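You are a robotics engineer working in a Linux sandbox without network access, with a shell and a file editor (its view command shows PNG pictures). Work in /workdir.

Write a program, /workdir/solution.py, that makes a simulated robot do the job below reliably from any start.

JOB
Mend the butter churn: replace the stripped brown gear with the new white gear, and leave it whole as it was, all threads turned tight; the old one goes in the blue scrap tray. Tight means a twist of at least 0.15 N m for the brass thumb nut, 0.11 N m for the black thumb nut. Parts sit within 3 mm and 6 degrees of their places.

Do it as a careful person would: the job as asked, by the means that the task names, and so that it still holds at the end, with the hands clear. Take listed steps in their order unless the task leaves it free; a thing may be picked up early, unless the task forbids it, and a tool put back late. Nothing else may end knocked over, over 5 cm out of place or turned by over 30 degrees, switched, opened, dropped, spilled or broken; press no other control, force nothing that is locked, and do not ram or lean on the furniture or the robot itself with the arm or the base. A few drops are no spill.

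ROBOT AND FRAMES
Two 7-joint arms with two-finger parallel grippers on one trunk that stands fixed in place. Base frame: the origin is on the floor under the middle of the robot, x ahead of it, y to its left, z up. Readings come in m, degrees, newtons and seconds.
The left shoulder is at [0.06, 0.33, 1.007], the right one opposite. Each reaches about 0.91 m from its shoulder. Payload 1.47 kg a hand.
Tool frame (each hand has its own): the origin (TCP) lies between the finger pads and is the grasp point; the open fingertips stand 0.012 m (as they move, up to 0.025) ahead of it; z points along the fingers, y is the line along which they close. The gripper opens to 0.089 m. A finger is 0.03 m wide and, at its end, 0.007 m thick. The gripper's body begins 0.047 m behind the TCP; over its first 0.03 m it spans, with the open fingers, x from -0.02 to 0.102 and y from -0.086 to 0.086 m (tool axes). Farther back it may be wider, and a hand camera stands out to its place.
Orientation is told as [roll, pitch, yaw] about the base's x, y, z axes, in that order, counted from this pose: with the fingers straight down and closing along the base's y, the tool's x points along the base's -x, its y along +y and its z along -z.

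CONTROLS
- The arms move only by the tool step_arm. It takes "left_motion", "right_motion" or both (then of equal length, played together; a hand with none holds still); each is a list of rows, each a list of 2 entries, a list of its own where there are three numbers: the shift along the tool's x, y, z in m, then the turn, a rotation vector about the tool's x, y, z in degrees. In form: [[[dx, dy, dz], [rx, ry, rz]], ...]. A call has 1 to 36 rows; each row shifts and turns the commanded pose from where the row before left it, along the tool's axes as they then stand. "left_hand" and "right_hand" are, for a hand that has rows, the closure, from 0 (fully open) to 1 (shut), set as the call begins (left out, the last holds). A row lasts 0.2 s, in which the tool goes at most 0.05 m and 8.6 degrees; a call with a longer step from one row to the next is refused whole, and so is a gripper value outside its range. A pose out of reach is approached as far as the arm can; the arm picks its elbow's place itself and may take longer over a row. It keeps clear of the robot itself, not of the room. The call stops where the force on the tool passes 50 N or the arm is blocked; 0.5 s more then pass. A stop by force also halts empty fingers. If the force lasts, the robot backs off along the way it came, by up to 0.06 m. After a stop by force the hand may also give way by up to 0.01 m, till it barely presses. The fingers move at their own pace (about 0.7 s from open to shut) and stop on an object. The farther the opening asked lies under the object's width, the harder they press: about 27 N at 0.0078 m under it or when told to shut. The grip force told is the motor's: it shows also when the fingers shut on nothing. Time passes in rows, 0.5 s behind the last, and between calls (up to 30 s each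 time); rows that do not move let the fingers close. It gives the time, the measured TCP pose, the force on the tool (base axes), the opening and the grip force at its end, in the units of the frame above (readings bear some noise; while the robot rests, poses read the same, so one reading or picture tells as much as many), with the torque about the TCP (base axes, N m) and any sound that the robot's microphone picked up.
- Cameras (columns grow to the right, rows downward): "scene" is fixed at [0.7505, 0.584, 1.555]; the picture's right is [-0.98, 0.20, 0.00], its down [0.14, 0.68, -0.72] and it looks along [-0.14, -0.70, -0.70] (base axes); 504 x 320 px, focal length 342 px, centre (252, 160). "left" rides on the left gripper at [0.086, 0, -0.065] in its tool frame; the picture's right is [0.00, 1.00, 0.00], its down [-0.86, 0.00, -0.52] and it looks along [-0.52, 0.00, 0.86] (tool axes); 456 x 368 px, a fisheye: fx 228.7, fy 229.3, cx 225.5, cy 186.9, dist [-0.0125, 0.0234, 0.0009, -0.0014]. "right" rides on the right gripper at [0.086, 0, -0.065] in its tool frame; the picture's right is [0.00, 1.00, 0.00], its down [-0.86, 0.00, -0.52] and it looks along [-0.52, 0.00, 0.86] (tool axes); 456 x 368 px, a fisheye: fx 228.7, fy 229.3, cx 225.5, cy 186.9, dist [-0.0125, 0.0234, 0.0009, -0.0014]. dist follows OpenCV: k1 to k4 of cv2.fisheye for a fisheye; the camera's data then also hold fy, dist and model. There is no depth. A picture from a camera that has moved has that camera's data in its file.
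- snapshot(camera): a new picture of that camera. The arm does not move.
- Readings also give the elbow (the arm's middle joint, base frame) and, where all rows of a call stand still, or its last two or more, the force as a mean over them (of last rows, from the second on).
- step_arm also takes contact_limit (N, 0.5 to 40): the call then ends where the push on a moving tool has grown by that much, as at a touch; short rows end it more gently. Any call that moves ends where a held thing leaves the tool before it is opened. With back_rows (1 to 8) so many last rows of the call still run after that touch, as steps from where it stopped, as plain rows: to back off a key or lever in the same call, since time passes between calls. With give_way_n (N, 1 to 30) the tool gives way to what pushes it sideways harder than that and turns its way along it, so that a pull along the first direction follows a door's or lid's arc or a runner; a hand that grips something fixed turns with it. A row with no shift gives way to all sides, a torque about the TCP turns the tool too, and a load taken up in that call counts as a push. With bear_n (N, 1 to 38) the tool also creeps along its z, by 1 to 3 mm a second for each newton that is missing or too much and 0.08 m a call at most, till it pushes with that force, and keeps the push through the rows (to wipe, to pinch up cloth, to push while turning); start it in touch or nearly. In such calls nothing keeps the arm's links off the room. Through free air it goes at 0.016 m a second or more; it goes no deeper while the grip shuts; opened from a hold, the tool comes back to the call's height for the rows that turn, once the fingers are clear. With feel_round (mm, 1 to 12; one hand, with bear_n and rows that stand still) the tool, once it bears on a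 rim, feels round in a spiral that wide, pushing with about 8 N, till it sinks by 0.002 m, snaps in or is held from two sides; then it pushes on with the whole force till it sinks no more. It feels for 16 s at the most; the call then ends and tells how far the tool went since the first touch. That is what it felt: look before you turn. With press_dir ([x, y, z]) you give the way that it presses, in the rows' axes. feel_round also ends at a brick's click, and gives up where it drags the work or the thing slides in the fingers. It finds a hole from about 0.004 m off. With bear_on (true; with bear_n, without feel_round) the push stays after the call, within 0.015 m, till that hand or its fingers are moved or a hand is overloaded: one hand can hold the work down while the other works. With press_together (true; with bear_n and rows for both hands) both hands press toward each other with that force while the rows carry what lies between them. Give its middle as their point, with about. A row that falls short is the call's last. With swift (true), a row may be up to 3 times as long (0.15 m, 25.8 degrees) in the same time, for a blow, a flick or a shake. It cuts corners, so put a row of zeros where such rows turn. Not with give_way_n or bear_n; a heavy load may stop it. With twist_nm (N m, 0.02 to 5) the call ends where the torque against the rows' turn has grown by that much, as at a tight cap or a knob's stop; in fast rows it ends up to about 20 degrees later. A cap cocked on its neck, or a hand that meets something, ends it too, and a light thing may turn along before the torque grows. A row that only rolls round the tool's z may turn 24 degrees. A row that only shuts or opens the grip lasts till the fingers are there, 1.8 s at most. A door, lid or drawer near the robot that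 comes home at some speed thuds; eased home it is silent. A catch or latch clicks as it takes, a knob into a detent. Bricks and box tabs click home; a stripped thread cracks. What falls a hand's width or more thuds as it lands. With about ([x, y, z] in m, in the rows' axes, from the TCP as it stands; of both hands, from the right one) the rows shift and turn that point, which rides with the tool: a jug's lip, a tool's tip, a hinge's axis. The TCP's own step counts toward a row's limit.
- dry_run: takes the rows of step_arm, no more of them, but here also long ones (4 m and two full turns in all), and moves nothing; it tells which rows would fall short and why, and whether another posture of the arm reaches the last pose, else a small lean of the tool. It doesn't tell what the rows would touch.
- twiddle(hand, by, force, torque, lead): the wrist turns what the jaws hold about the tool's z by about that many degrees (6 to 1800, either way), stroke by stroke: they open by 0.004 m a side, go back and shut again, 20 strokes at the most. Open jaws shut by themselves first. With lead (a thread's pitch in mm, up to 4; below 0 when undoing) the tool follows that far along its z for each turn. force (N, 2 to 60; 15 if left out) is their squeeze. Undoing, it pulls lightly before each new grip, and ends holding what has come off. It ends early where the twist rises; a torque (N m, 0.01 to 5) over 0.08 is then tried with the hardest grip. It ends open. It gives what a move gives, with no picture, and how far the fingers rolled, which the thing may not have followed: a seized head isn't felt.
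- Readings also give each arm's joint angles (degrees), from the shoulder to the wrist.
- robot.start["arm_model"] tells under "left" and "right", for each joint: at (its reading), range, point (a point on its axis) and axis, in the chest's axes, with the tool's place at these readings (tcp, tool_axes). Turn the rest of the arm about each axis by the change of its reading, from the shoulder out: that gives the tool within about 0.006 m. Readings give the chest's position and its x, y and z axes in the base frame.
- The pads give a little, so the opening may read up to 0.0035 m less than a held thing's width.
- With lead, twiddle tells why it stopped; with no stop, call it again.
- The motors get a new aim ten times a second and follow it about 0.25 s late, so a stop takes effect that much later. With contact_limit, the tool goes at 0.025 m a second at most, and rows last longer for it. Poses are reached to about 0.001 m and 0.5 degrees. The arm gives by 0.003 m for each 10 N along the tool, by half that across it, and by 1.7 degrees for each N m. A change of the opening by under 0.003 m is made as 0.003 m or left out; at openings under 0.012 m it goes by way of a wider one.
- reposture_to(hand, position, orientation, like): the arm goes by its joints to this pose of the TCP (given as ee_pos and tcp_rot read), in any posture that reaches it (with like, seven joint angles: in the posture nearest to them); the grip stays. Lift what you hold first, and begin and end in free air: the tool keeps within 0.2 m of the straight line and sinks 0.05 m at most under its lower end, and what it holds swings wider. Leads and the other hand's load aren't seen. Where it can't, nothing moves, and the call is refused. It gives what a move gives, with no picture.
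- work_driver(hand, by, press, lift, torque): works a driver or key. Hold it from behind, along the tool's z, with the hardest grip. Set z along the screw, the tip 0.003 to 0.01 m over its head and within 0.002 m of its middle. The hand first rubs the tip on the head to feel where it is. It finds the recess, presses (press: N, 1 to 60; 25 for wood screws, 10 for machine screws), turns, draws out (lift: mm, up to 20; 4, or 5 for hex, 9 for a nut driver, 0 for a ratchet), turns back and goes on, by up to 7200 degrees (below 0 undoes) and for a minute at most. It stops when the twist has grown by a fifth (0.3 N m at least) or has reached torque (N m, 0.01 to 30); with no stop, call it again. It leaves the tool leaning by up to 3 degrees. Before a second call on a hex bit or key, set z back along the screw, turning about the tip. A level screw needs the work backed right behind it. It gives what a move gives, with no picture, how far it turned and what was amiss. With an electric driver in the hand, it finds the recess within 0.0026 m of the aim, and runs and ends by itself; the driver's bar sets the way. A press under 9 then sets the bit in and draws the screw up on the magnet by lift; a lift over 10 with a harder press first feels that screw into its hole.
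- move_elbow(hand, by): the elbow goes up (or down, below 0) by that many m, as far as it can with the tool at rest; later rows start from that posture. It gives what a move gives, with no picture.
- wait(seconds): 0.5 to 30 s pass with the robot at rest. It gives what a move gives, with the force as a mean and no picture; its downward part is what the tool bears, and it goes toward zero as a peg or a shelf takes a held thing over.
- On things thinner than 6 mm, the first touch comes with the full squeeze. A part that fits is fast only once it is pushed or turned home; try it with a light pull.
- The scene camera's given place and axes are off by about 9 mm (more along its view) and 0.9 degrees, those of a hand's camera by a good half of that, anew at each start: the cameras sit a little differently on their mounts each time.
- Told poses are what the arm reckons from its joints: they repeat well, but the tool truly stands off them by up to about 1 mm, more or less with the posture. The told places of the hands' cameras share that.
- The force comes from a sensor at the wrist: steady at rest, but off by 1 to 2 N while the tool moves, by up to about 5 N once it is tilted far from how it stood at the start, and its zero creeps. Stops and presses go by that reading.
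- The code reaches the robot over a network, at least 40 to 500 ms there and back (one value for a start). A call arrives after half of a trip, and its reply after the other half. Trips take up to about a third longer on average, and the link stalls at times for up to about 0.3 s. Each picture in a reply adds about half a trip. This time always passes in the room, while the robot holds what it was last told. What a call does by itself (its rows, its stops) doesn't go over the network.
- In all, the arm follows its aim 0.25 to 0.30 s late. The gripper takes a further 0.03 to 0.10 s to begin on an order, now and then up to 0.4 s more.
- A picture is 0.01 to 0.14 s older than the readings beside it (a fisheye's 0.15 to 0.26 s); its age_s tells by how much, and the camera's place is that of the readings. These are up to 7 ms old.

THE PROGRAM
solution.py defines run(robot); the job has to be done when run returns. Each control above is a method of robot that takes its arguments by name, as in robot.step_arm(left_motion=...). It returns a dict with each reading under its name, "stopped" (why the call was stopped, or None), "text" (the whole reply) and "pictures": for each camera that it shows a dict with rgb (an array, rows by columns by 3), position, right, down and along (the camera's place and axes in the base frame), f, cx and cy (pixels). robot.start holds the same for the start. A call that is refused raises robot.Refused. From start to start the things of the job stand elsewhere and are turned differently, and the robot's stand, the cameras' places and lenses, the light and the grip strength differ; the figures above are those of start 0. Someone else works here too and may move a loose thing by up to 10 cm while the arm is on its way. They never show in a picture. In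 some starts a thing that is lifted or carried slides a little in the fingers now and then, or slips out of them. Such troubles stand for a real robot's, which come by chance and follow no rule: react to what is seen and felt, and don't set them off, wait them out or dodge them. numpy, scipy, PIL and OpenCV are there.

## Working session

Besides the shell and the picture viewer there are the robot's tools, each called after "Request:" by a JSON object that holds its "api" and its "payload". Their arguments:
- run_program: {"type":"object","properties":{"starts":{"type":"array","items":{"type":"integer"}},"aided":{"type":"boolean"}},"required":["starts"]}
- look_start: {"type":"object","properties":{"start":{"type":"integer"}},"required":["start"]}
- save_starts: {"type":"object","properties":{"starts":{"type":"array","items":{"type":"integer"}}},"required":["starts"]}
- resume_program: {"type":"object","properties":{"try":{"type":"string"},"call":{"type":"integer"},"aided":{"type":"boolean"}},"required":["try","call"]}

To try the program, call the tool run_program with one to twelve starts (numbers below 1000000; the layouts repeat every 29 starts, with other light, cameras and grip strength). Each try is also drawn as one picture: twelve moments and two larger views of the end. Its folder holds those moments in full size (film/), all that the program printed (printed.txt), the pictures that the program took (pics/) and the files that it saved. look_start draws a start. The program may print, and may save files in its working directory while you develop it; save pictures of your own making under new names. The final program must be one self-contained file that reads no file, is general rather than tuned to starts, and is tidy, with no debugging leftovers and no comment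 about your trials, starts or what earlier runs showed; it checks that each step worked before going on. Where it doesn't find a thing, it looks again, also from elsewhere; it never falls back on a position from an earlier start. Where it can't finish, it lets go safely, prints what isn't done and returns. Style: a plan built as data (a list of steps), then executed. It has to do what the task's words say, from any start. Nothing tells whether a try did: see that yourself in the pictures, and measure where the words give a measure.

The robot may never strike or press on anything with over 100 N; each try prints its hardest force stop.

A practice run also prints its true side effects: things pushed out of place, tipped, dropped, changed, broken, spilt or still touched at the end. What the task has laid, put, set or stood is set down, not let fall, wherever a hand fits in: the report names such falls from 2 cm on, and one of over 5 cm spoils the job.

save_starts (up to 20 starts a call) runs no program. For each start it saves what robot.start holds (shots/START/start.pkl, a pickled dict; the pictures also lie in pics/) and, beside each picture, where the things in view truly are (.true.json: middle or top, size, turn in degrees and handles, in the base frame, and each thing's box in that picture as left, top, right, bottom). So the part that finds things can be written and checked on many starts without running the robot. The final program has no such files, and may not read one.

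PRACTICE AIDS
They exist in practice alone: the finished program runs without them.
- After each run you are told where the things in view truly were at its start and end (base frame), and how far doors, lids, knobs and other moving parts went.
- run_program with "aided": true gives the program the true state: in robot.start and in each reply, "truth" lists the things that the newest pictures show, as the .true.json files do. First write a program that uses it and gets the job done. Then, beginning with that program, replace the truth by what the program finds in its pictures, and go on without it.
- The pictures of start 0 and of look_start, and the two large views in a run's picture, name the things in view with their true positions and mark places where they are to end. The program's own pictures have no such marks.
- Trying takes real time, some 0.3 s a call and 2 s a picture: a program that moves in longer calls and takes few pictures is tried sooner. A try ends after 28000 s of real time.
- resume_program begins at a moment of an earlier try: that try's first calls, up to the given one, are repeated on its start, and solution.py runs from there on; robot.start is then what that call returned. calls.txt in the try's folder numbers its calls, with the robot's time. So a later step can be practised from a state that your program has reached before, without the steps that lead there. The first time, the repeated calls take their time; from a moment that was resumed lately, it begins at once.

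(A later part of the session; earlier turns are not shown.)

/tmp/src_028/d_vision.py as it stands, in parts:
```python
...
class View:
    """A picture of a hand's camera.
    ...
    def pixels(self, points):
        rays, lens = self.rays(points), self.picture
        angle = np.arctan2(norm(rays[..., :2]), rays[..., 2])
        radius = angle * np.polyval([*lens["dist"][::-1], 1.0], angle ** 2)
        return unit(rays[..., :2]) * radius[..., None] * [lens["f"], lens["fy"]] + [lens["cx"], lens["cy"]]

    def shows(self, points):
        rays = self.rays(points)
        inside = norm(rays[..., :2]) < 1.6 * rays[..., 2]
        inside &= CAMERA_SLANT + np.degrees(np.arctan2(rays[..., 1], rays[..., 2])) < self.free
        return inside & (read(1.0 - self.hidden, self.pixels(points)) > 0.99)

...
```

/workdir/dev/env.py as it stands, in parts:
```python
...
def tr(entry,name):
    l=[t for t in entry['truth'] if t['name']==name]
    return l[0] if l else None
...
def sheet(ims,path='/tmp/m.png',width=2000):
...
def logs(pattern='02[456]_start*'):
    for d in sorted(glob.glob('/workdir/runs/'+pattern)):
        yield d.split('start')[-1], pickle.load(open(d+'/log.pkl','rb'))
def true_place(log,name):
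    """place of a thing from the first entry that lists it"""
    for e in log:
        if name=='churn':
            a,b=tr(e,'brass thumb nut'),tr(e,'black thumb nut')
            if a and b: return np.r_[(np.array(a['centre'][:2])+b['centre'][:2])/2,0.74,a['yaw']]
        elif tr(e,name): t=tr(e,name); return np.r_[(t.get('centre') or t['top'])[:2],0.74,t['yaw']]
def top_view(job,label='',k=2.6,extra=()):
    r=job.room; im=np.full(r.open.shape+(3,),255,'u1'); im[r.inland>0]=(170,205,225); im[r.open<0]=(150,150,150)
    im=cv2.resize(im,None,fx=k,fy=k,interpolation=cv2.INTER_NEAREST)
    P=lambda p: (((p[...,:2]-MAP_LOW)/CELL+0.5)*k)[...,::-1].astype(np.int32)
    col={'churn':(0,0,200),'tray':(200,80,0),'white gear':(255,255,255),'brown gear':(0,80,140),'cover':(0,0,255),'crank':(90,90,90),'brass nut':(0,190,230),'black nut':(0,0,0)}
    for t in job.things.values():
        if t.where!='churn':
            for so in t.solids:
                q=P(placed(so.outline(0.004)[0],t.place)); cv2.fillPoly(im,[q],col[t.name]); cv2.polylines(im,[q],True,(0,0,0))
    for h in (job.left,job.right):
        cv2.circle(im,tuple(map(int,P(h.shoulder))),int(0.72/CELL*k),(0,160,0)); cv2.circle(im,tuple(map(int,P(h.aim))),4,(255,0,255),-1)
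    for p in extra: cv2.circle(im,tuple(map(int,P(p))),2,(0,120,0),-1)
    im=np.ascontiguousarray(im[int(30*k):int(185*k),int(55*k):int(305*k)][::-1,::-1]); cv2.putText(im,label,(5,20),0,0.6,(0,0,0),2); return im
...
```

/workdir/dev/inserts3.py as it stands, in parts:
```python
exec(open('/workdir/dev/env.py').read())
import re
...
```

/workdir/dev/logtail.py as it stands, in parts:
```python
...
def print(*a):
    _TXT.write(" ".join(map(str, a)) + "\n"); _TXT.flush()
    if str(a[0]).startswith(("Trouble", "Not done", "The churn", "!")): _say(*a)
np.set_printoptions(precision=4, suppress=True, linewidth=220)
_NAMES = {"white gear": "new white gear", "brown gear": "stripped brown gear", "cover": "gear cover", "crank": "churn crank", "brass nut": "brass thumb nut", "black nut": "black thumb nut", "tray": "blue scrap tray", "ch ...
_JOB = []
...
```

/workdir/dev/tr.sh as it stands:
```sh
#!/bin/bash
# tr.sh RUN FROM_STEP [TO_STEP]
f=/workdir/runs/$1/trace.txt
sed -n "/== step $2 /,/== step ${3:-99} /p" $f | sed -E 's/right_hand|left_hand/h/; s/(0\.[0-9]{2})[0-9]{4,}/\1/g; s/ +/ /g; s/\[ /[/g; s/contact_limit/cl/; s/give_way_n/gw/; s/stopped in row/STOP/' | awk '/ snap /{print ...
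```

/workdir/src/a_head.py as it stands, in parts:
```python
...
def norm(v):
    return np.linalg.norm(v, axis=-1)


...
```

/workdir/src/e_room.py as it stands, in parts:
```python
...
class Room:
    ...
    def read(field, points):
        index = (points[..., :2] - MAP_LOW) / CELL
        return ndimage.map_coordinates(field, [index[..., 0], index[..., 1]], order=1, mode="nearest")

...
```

```bash
cd /workdir && W=50 bash dev/tr.sh 038_start94 5 6 | tail -32 | cut -c1-200; echo; W=330 bash dev/tr.sh 038_start88 8 | tail -42 | cut -c1-330
```

```text
#146 t335 r unscrew>regrip>grip 1r {'h': 0.59} p[0.6838 -0.2117 0.9546] r[-0.1 -0.7 -14.1] F[-0.2 0.3 -0.2] T[-0.06 -0.03 0. ] w0.0359 j3 30.4 
#147 t336 r unscrew>regrip>move 1r {} p[0.6837 -0.2116 0.9545] r[-0.1 -0.6 -14. ] F[-0.2 0.3 -0.2] T[-0.05 -0.02 0. ] w0.0359 j3 30.4 
#148 t339 r unscrew>regrip>roll 14r {} p[0.683 -0.2123 0.9554] r[-0.7 -0.2 35.3] F[-0.6 -0.2 -0.3] T[0.02 -0.09 0. ] w0.0359 j3 -21.5 
#149 t340 r unscrew>regrip>move 3r {} p[0.6826 -0.212 0.9549] r[-0.1 0.2 35.5] F[0. -0.3 -0.4] T[0.03 0. 0. ] w0.0359 j3 -21.2 
#150 t342 r regrip>seize>comply 6r {'gw': 1, 'h': 1.0} p[0.6825 -0.2118 0.955 ] r[-0.1 0.2 35.6] F[-0.5 0.5 -0.4] T[0. 0.01 0.01] w0.0235 j3 -21.2 
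#151 t350 r take_off>unscrew>roll 36r {'gw': 1} p[0.6825 -0.2112 0.9558] r[0.1 0.1 -14.3] F[-0.1 0. 0.2] T[-0.01 -0.06 0.02] w0.0235 j3 30.0 
#152 t352 r on_thread>feel>move 15r {'cl': 3.5} p[0.6825 -0.2112 0.9558] r[0.1 0.1 -14.3] F[-0.8 -0.1 -0.8] T[-0.01 -0.07 0.02] w0.0235 j3 30.0 STOP 4 (right hand): the force on the tool changed by as
#153 t353 r unscrew>on_thread>move 1r {} p[0.6825 -0.2112 0.9558] r[0.1 0.1 -14.3] F[-0.3 0. -0.1] T[-0.01 -0.02 0.02] w0.0235 j3 30.0 
#154 t354 r unscrew>regrip>grip 1r {'h': 0.59} p[0.6825 -0.2112 0.9559] r[0.1 0.1 -14.3] F[-0.3 0.3 0. ] T[-0.05 -0.05 0. ] w0.0357 j3 30.0 
#155 t355 r unscrew>regrip>move 1r {} p[0.6825 -0.2112 0.9558] r[0.1 0.1 -14.3] F[-0.5 0.1 -0.1] T[-0.02 -0.07 0. ] w0.0357 j3 30.0 
#156 t358 r unscrew>regrip>roll 14r {} p[0.6828 -0.2115 0.9555] r[0.1 0. 36. ] F[-0.2 0.4 0.2] T[-0.07 -0.04 0. ] w0.0357 j3 -21.6 
#157 t359 r unscrew>regrip>move 3r {} p[0.6828 -0.2115 0.9556] r[0.1 0. 36. ] F[-0.2 0.1 -0.1] T[-0.02 -0.02 0. ] w0.0357 j3 -21.6 
#158 t361 r regrip>seize>comply 6r {'gw': 1, 'h': 1.0} p[0.6828 -0.2115 0.9556] r[0.1 0. 35.9] F[-0.4 0.3 -0.1] T[-0.04 -0.03 -0.03] w0.0239 j3 -21.6 
#159 t369 r take_off>unscrew>roll 36r {'gw': 1} p[0.6828 -0.2113 0.9562] r[-0.1 0. -14.1] F[-0.6 -0.1 0.1] T[-0.02 -0.09 0. ] w0.0239 j3 29.6 
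#160 t373 r on_thread>feel>move 15r {'cl': 3.5} p[0.6827 -0.2115 0.9655] r[-0.1 0. -14.1] F[0.2 0.4 -0.8] T[-0.07 0.03 0. ] w0.0239 j3 29.6 
#161 t374 r take_off>feel>move 2r {'cl': 8} p[0.6832 -0.2118 0.9758] r[-0.1 0. -14.1] F[-0.1 0. -0.7] T[-0.01 0. -0.01] w0.0239 j3 29.6 
#162 t381 r put>go>move 29r {} p[0.6856 -0.4447 0.7958] r[0.1 0. 160.2] F[0.2 0.4 -0.2] T[-0.06 0.02 0. ] w0.0 j3 -4.0 STOP 29 (right hand): the held thing left the tool; the comm
#163 t382 r go>check>grip 1r {'h': 0.43} p[0.6851 -0.4445 0.7961] r[0.1 -0.1 160.2] F[0.2 0.1 0.2] T[-0.03 0.03 0. ] w0.0496 j3 -4.0 
#164 t384 r check>feel>move 7r {'cl': 5} p[0.6852 -0.4449 0.8261] r[0.1 0. 160.2] F[0. 0.3 0.1] T[-0.05 0. 0. ] w0.0496 j3 -4.2 
Trouble at 'take off the brass nut': the brass nut has slipped out of the right hand
#165 t386 r locate>go>move 6r {} p[0.6004 -0.429 0.8729] r[-0.3 0. 169.8] F[0. 0.2 -0.3] T[-0.03 0.01 0. ] w0.0496 j3 -3.0 
#166 snap 17 recover>retrieve>locate>snap [buttec 
 search 0.8 [0.6933 -0.4068 0.7402 0. ]
 fit 0.6 [0.6951 -0.4087 0.7402 0. ] 
 note brass nut [0.6951 -0.4087 0.7402 0. ]
#167 t388 r locate>go>move 4r {} p[0.6096 -0.3985 0.8724] r[0.1 0.2 172.9] F[-0.2 -0.1 0. ] T[0.01 -0.03 0. ] w0.0496 j3 -1.7 
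#168 snap 18 recover>retrieve>locate>snap [buttec 
 search 0.79 [0.6931 -0.4067 0.7402 0. ]
 fit 0.52 [0.6942 -0.4081 0.7402 0. ] 
 note brass nut [0.6942 -0.4081 0.7402 0. ]
== step 5 remove ('brass nut',)
== step 6 remove ('cover',)

 note white gear [0.6253 0.1055 0.7409 0. ]
#276 t619 r come_down>go>move 6r {'h': 0.47} p[0.6252 0.1059 0.8421] r[0. -0.1 -140.2] F[0.6 -0.5 0.7] T[0.07 0.07 0. ] w0.0461 j3 15.1 
#277 t623 r pick>come_down>move 13r {'cl': 5} p[0.6249 0.1053 0.7867] r[0. -0.1 -139.8] F[0.1 -0.4 0.6] T[0.08 0. 0. ] w0.0461 j3 14.8 
#278 t624 r pick>seize>grip 1r {'h': 1.0} p[0.6251 0.1052 0.7869] r[0. -0.1 -139.8] F[0.1 -0.3 0.5] T[0.06 0.02 0. ] w0.0191 j3 14.8 
#279 t625 r install>pick>move 3r {} p[0.6252 0.1055 0.8121] r[0. -0.1 -139.8] F[-0.2 -0.7 0.1] T[0.11 -0.04 0.01] w0.0191 j3 14.8 
#280 t629 r insert>go>move 16r {} p[0.6927 -0.2341 1.0327] r[0. 0. -171.3] F[-0.1 -0.2 0.4] T[0.04 -0.01 -0.01] w0.0191 j3 7.9 
#281 t635 r insert>feel>move 25r {'cl': 9} p[0.6931 -0.2342 0.947 ] r[0. 0.1 -171.3] F[-0.1 -0.5 0.4] T[0.06 -0.03 0. ] w0.0191 j3 10.8 STOP 25 (right hand): the force on the tool changed by as mu
#282 t637 r attempt>install>comply 8r {'gw': 1, 'bear_n': 6} p[0.6932 -0.2341 0.947 ] r[0. 0.2 -171.2] F[-0.4 -0.4 5.2] T[0.17 -0.07 0. ] w0.0191 j3 10.8 
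 note churn [0.7017 -0.2036 0.7409 254.9074]
#283 t639 r install>release>grip 1r {'h': 0.47} p[0.6932 -0.2341 0.9469] r[0. 0.2 -171.2] F[0. -0.4 0.2] T[0.07 -0.01 -0.01] w0.0461 j3 10.8 
#284 t640 r install>release>move 2r {} p[0.6918 -0.2343 0.9811] r[0.2 -0.2 -171.2] F[-0.1 -1. -0.2] T[0.17 -0.02 -0.01] w0.0461 j3 10.7 
#285 t642 r feel_top>go>move 4r {'h': 0.86} p[0.6938 -0.2348 0.998 ] r[-0.3 -0.3 -171.3] F[-2. -2. -0.3] T[-0.03 0.06 -0.01] w0.014 j3 10.7 
#286 t644 r feel_top>feel>move 17r {'cl': 2.5} p[0.6941 -0.2349 0.9924] r[-0.2 -0.2 -171.3] F[-1.7 -1.2 0. ] T[-0.01 0.06 -0.01] w0.014 j3 10.7 STOP 7 (right hand): the force on the tool changed by as muc
#287 t645 r install>feel_top>move 1r {} p[0.6938 -0.2348 0.9977] r[0. -0.3 -171.4] F[-1.1 -2.9 0.1] T[0. 0.05 -0.01] w0.014 j3 10.6 
above white gear 6.6
Trouble at 'fit the white gear': the white gear isn't down on its seat
== step 8 install ('white gear',)
#288 t647 r locate>go>move 5r {} p[0.636 -0.223 1.0285] r[0. 0.1 -169.2] F[1.4 -1.8 0.2] T[-0.02 -0.08 -0.01] w0.014 j3 12.1 
#289 snap 36 remove>take_off>locate>snap [buttec [0.691 -0.188 0.855] -142 0] [whiteg [0.638 -0.226 0.977] -169 6] [gearc [0.746 -0.34 0.745] 150 0] [churnc [0.614 0.003 0.762] -150 0] [thumbn [0.623 -0.339 0.747] 106 0] [thumbn [0.681 -0.426 0.752] 122 87] [browng [0.674 0.276 0.774] -47 0]
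 search 0.57 [0.6657 -0.2076 0.7409 217.4074]
 fit 0.61 [0.6644 -0.2074 0.7409 218.0939] 
 note churn [0.6644 -0.2074 0.7409 218.0939]
#290 t649 r locate>go>move 5r {} p[0.5941 -0.2249 1.0261] r[0.3 13.5 -168.5] F[2.4 -2.1 16.1] T[-0.12 -0.09 -0.04] w0.0144 j3 12.6 
#291 snap 37 remove>take_off>locate>snap [buttec [0.676 -0.19 0.865] -144 7] [whiteg [0.607 -0.225 0.979] -169 14] [gearc [0.746 -0.34 0.745] 150 0] [churnc [0.614 0.003 0.762] -150 0] [thumbn [0.623 -0.339 0.747] 106 0] [thumbn [0.681 -0.426 0.752] 122 87] [browng [0.674 0.276 0.774] -47 0]
 search 0.55 [0.6464 -0.2054 0.7409 218.0939]
 fit 0.52 [0.6442 -0.2074 0.7409 216.6347] 
 note churn [0.6442 -0.2074 0.7409 216.6347]
#292 t653 r come_down>go>move 5r {'h': 0.47} p[0.6135 -0.2268 0.9718] r[-0.4 -1.7 -169.7] F[-0.2 -0.5 0.4] T[0.08 -0.04 -0.01] w0.0468 j3 12.1 
#293 t655 r take_off>come_down>move 7r {'cl': 5} p[0.6189 -0.2259 0.947 ] r[-0.1 0.2 -169.5] F[0.1 -0.5 0.5] T[0.07 0.02 0. ] w0.0468 j3 11.9 
#294 t657 r take_off>seize>comply 6r {'gw': 1, 'h': 1.0} p[0.6169 -0.2292 0.9478] r[0.1 0.1 -169.6] F[-1.5 -2.5 0.6] T[0.06 -0.02 -0.04] w0.0187 j3 11.8 
#295 t661 r take_off>feel>move 18r {'cl': 8} p[0.6164 -0.2286 1.0332] r[0.1 0.1 -169.4] F[0. -0.4 -0.1] T[0.06 -0.01 -0.01] w0.0184 j3 12.0 
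#296 t664 r put>go>move 11r {} p[0.6422 -0.0692 0.9413] r[0.2 0.2 -129.9] F[0.2 -0.6 0.4] T[0.1 0.02 -0.01] w0.0 j3 19.2 STOP 8 (right hand): the held thing left the tool; the comma heard: thud
#297 t666 r go>check>grip 1r {'h': 0.47} p[0.6423 -0.0695 0.9416] r[0.3 0.2 -130. ] F[0. -0.6 0.5] T[0.1 0. 0. ] w0.0472 j3 19.2 
#298 t668 r check>feel>move 7r {'cl': 5} p[0.6428 -0.0692 0.9715] r[0.2 0.2 -129.9] F[0. -0.6 0.5] T[0.11 -0.01 -0.01] w0.0472 j3 19.2 
Trouble at 'fit the white gear': the white gear has slipped out of the right hand
#299 t669 l attempt>let_go>grip 1r {'h': 0.24} p[0.3897 0.28 1.1262] r[0. -0.2 -179.9] F[1. 0.1 -0.2] T[-0.01 0.17 0. ] w0.0673 j3 -0.3 
#300 t671 l let_go>feel>move 7r {'cl': 5} p[0.3896 0.2803 1.1561] r[0. -0.2 -179.9] F[1. 0.3 0.2] T[-0.04 0.17 0. ] w0.0673 j3 -0.3 
#301 t672 r attempt>let_go>grip 1r {'h': 0.24} p[0.6429 -0.0692 0.9715] r[0.3 0.2 -130. ] F[0.1 -0.4 0.5] T[0.08 0.01 -0.01] w0.0673 j3 19.2 
#302 t674 r let_go>feel>move 6r {'cl': 5} p[0.6422 -0.0684 1.0009] r[0.2 0.2 -129.9] F[0.1 -0.6 0.3] T[0.11 0.01 -0.01] w0.0673 j3 19.2 
#303 t675 l clear_hands>go>move 3r {} p[0.3895 0.2802 1.1265] r[0. -0.2 -179.9] F[0.9 -0.2 0.2] T[0.03 0.15 -0.01] w0.0673 j3 -0.2 
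#304 t679 r clear_hands>go>move 13r {} p[0.3897 -0.2797 1.1275] r[0.1 0.2 -179.8] F[0. -0.4 -0.1] T[0.07 -0.01 -0.01] w0.0673 j3 8.4 
Not done: fit the white gear; stand the churn where it stood; fit the cover; screw on the brass nut; fit the crank; screw on the black nut; point the crank as it was; take the hands away
```

```bash
cd /workdir && cat > /tmp/v.py <<'EOF'
exec(open('dev/env.py').read())
N={"white gear": "new white gear", "brown gear": "stripped brown gear", "cover": "gear cover", "crank": "churn crank", "brass nut": "brass thumb nut", "black nut": "black thumb nut"}
ims=[]
for s,d in logs('038_start*'):
    seen={}
    for e in d['log']:
        for n,tn in N.items():
            t=tr(e,tn)
            if t and t['tilt']>30 and t['centre'][2]>0.7:
                v=View(e['pic'],e['mount'],e['free']); c=np.array(t['centre'])
                dist=norm(c-v.eye)
                if v.shows(c[None])[0] and dist<0.26: seen.setdefault(n,[]).append((dist,v,t))
    for n,l in seen.items():
        for dist,v,t in sorted(l,key=lambda x:x[0])[:2]:
            c=np.array(t['centre']); px=v.pixels(c[None])[0]; r=int((0.03 if 'nut' in n else 0.065)/dist*229)
            im=cv2.getRectSubPix(np.ascontiguousarray(v.picture['rgb'][...,::-1]),(2*r,2*r),tuple(map(float,px)))
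            im=cv2.resize(im,(320,320),interpolation=cv2.INTER_CUBIC); cv2.putText(im,f"{s} {n} {t['tilt']} y{t['yaw']:.0f}",(4,16),0,0.5,(255,0,0),1); ims.append(im); print(s,n,t)
sheet(ims,width=1600)
EOF
python3 /tmp/v.py | cut -c1-220
```

```text
87 brown gear {'name': 'stripped brown gear', 'centre': [0.605, 0.106, 0.772], 'size': [0.047, 0.047, 0.06], 'yaw': -36.0, 'tilt': 70, 'foot_top_z': [0.736, 0.808]}
87 brown gear {'name': 'stripped brown gear', 'centre': [0.605, 0.106, 0.772], 'size': [0.047, 0.047, 0.06], 'yaw': -36.0, 'tilt': 70, 'foot_top_z': [0.736, 0.808]}
88 black nut {'name': 'black thumb nut', 'centre': [0.681, -0.426, 0.752], 'size': [0.025, 0.025, 0.016], 'yaw': 122.0, 'tilt': 87, 'foot_top_z': [0.736, 0.768]}
88 black nut {'name': 'black thumb nut', 'centre': [0.681, -0.426, 0.752], 'size': [0.025, 0.025, 0.016], 'yaw': 122.0, 'tilt': 87, 'foot_top_z': [0.736, 0.768]}
89 black nut {'name': 'black thumb nut', 'centre': [0.873, -0.555, 0.752], 'size': [0.025, 0.025, 0.016], 'yaw': 177.0, 'tilt': 87, 'foot_top_z': [0.734, 0.77]}
90 black nut {'name': 'black thumb nut', 'centre': [0.559, -0.283, 0.752], 'size': [0.025, 0.025, 0.016], 'yaw': -70.0, 'tilt': 87, 'foot_top_z': [0.736, 0.768]}
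90 black nut {'name': 'black thumb nut', 'centre': [0.559, -0.283, 0.752], 'size': [0.025, 0.025, 0.016], 'yaw': -70.0, 'tilt': 87, 'foot_top_z': [0.736, 0.768]}
90 white gear {'name': 'new white gear', 'centre': [0.809, -0.064, 0.756], 'size': [0.047, 0.047, 0.06], 'yaw': 100.0, 'tilt': 108, 'foot_top_z': [0.724, 0.787]}
90 white gear {'name': 'new white gear', 'centre': [0.809, -0.064, 0.756], 'size': [0.047, 0.047, 0.06], 'yaw': 100.0, 'tilt': 108, 'foot_top_z': [0.724, 0.787]}
92 brown gear {'name': 'stripped brown gear', 'centre': [0.615, 0.125, 0.756], 'size': [0.047, 0.047, 0.06], 'yaw': -79.0, 'tilt': 108, 'foot_top_z': [0.724, 0.787]}
92 brown gear {'name': 'stripped brown gear', 'centre': [0.615, 0.125, 0.756], 'size': [0.047, 0.047, 0.06], 'yaw': -79.0, 'tilt': 108, 'foot_top_z': [0.724, 0.787]}
93 crank {'name': 'churn crank', 'centre': [0.657, -0.068, 0.751], 'size': [0.092, 0.03, 0.045], 'yaw': 71.0, 'tilt': 160, 'foot_top_z': [0.715, 0.788]}
93 crank {'name': 'churn crank', 'centre': [0.657, -0.068, 0.751], 'size': [0.092, 0.03, 0.045], 'yaw': 71.0, 'tilt': 160, 'foot_top_z': [0.715, 0.788]}
93 brown gear {'name': 'stripped brown gear', 'centre': [0.601, -0.254, 0.756], 'size': [0.047, 0.047, 0.06], 'yaw': 144.0, 'tilt': 108, 'foot_top_z': [0.724, 0.787]}
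93 brown gear {'name': 'stripped brown gear', 'centre': [0.601, -0.254, 0.756], 'size': [0.047, 0.047, 0.06], 'yaw': 144.0, 'tilt': 108, 'foot_top_z': [0.724, 0.787]}
94 black nut {'name': 'black thumb nut', 'centre': [0.642, -0.383, 0.752], 'size': [0.025, 0.025, 0.016], 'yaw': 175.0, 'tilt': 87, 'foot_top_z': [0.736, 0.768]}
94 black nut {'name': 'black thumb nut', 'centre': [0.642, -0.383, 0.752], 'size': [0.025, 0.025, 0.016], 'yaw': 175.0, 'tilt': 87, 'foot_top_z': [0.736, 0.768]}
94 crank {'name': 'churn crank', 'centre': [0.814, -0.288, 0.753], 'size': [0.092, 0.03, 0.045], 'yaw': 42.0, 'tilt': 90, 'foot_top_z': [0.735, 0.771]}
94 brass nut {'name': 'brass thumb nut', 'centre': [0.694, -0.406, 0.752], 'size': [0.024, 0.024, 0.015], 'yaw': -152.0, 'tilt': 87, 'foot_top_z': [0.735, 0.769]}
94 brass nut {'name': 'brass thumb nut', 'centre': [0.694, -0.406, 0.752], 'size': [0.024, 0.024, 0.015], 'yaw': -152.0, 'tilt': 87, 'foot_top_z': [0.735, 0.769]}
94 brown gear {'name': 'stripped brown gear', 'centre': [1.026, -0.457, 0.756], 'size': [0.047, 0.047, 0.06], 'yaw': 39.0, 'tilt': 108, 'foot_top_z': [0.724, 0.787]}
94 brown gear {'name': 'stripped brown gear', 'centre': [1.026, -0.457, 0.756], 'size': [0.047, 0.047, 0.06], 'yaw': 39.0, 'tilt': 108, 'foot_top_z': [0.724, 0.787]}
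```

View /tmp/m.png

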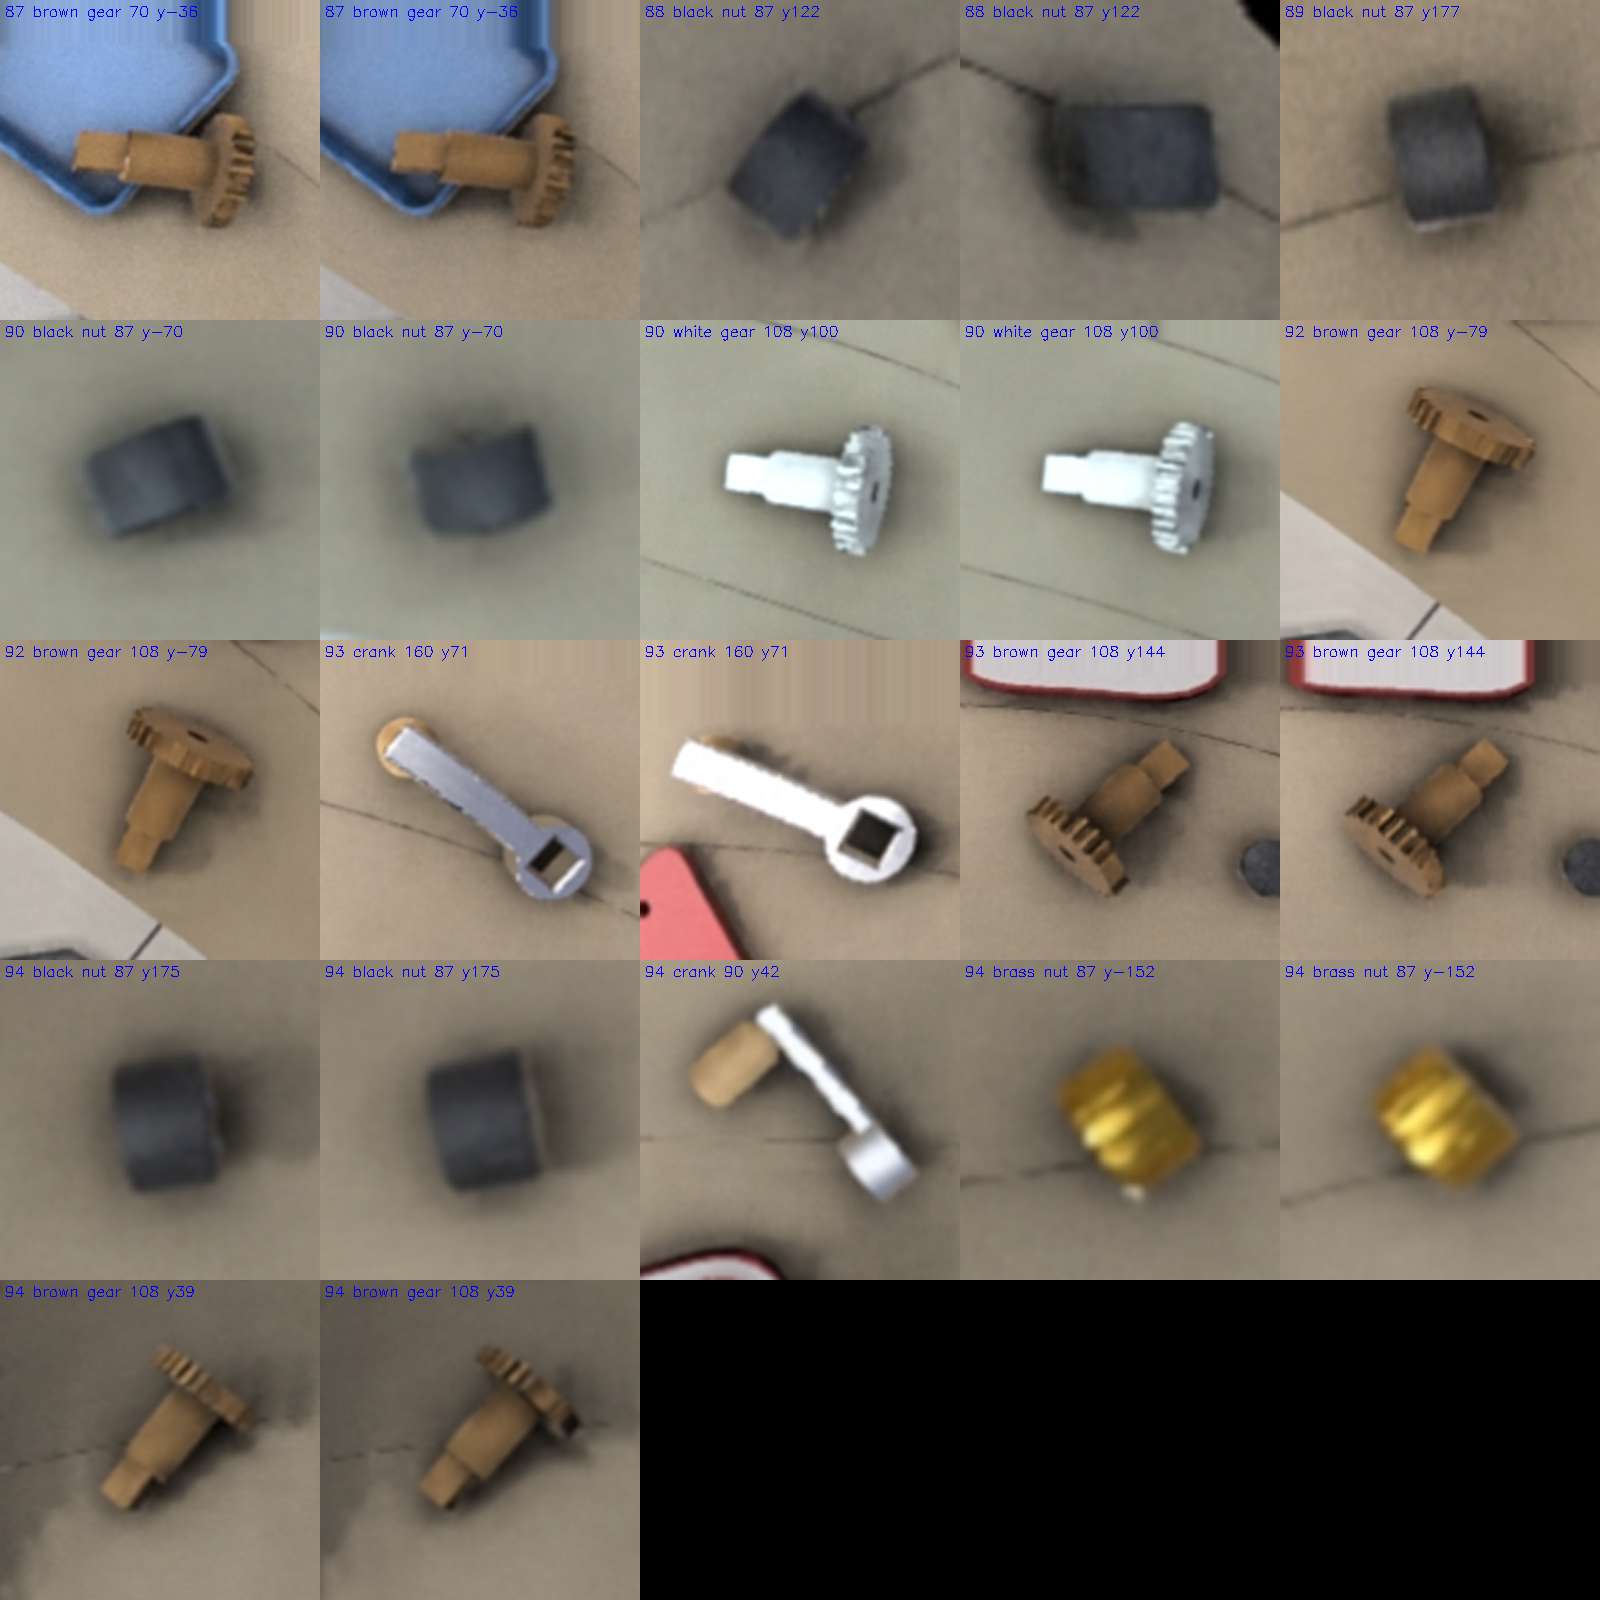

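```bash
cd /workdir && python3 dev/carries.py '02[4-9]_*' '03[0-3]_*' 2>&1 | cut -c1-260; grep -h -B1 "left the tool" runs/02[4-9]*/trace.txt runs/03[0-3]*/trace.txt | sed -E 's/ +/ /g' | cut -c1-100,150-260 | grep -v "^--"
```

```text
027_start29 slide crank dt9 1.8
027_start46 slide whiteg dt8 7.4
028_start60 **SLIP cover T dt3 path15 rise13 locate w0.0
028_start61 slide cover dt12 3.0
028_start62 slide crank dt9 3.3 | slide brassn dt12 2.8 | **SLIP cover C dt3 path5 rise5 take_off w0.0
029_start61 slide whiteg dt82 6.6 | slide whiteg dt71 12.1
029_start62 slide crank dt10 3.4 | slide brassn dt12 1.9 | slide brassn dt8 5.1 | slide brassn dt9 4.1 | slide-in crank dt17 3.8
029_start63 **SLIP cover C dt2 path2 rise2 take_off w0.0248 | **SLIP cover T dt1 path3 rise3 install w0.0357
029_start65 slide whiteg dt6 7.6
Traceback (most recent call last):
  File "/workdir/dev/carries.py", line 4, in <module>
    for l in open(d+'/trace.txt'):
             ~~~~^^^^^^^^^^^^^^^^
FileNotFoundError: [Errno 2] No such file or directory: '/workdir/runs/030_start62/trace.txt'
#197 t415 r install>pick>move 3r {} p[ 0.7156 -0.6146 0.7877] r[ -0.1 -0.1 -121.5] F[-0.5 0. -2.5] T
#198 t417 r locate>go>move 15r {} p[ 0.6721 -0.559 0.8922] r[ 0.1 -0.1 -132. ] F[-0.4 0.1 -0.6] T[-0ght hand): the held thing left the tool; the comma
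#133 t304 r take_off>seize>shut_gently 6r {'give_way_n': 1, 'right_hand': 1.0} p[ 0.668 -0.251 0.9362 -0.01] w0.058 j3 15.8 
#134 t307 r take_off>feel>move 14r {'contact_limit': 8} p[ 0.6683 -0.2511 0.985 ] r[ 0.3 -0.1 -81. ]stopped in row 11 (right hand): the held thing left the tool; the comm
#158 t399 r take_off>seize>shut_gently 6r {'give_way_n': 1, 'right_hand': 1.0} p[ 0.6644 -0.2232 0.91 -0.03 -0.03] w0.058 j3 11.4 
#159 t401 r take_off>feel>move 13r {'contact_limit': 8} p[ 0.6642 -0.2235 0.9574] r[ -0.2 -0.2 -125. j3 11.5 stopped in row 5 (right hand): the held thing left the tool; the comma
#231 t555 r pick>seize>grip 1r {'right_hand': 1.0} p[ 0.6549 -0.5507 0.7638] r[ 0.1 0. 150.5] F[-0.6
#232 t556 r install>pick>move 3r {} p[ 0.6554 -0.5508 0.7891] r[ 0.1 0. 150.5] F[-0.5 -1. -0.3] T[ 03 (right hand): the held thing left the tool; the comma
#180 t436 l scrap>pick>move 3r {} p[0.5626 0.1092 0.811 ] r[ -0.1 0.1 160. ] F[ 0. 0. -0.4] T[-0.03 
#181 t438 l put>go>move 6r {} p[0.6257 0.1849 0.8307] r[ 0.1 -0.2 167.7] F[ 0.4 -0.5 -0.3] T[0.02 0.): the held thing left the tool; the comman
#227 t552 r install>pick>move 3r {} p[ 0.6088 -0.0396 0.7884] r[ 0. 0. -149.9] F[-1. 0.4 -1.5] T[-0.
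#228 t554 r insert>go>move 16r {} p[ 0.5981 -0.1477 0.9192] r[ -0.2 0.2 -129.9] F[-1.3 0.6 0. ] T[-0right hand): the held thing left the tool; the comma heard: thud
#330 t802 r install>pick>move 3r {} p[ 0.745 -0.4455 0.7929] r[ 0.1 -0.1 160.3] F[-1.6 0.4 -0.2] T[-
#331 t806 r insert>go>move 20r {} p[ 0.6753 -0.3165 1.0294] r[ 0.2 0. -104.9] F[-1.9 0. 1.2] T[ 0. -and): the held thing left the tool; the comm heard: thud
#163 t401 r take_off>feel>move 15r {'contact_limit': 8} p[ 0.6652 -0.0672 1.0087] r[ 0. 0.1 -112.3] 4.7 
#164 t405 r put>go>move 15r {} p[ 0.7297 -0.3856 0.8612] r[ 0.1 -0.2 179.8] F[ 0. -0.2 0.5] T[ 0.04 and): the held thing left the tool; the comm heard: thud
#222 t522 r install>pick>move 3r {} p[ 0.7287 -0.3903 0.7883] r[ -0.1 -0.1 163. ] F[-0.3 -0.2 -0.9] 
#223 t524 r insert>go>move 18r {} p[ 0.7166 -0.33 0.9392] r[ 0.1 0. 178.7] F[-0.3 -0.1 0.3] T[ 0.02  hand): the held thing left the tool; the comma heard: thud
```

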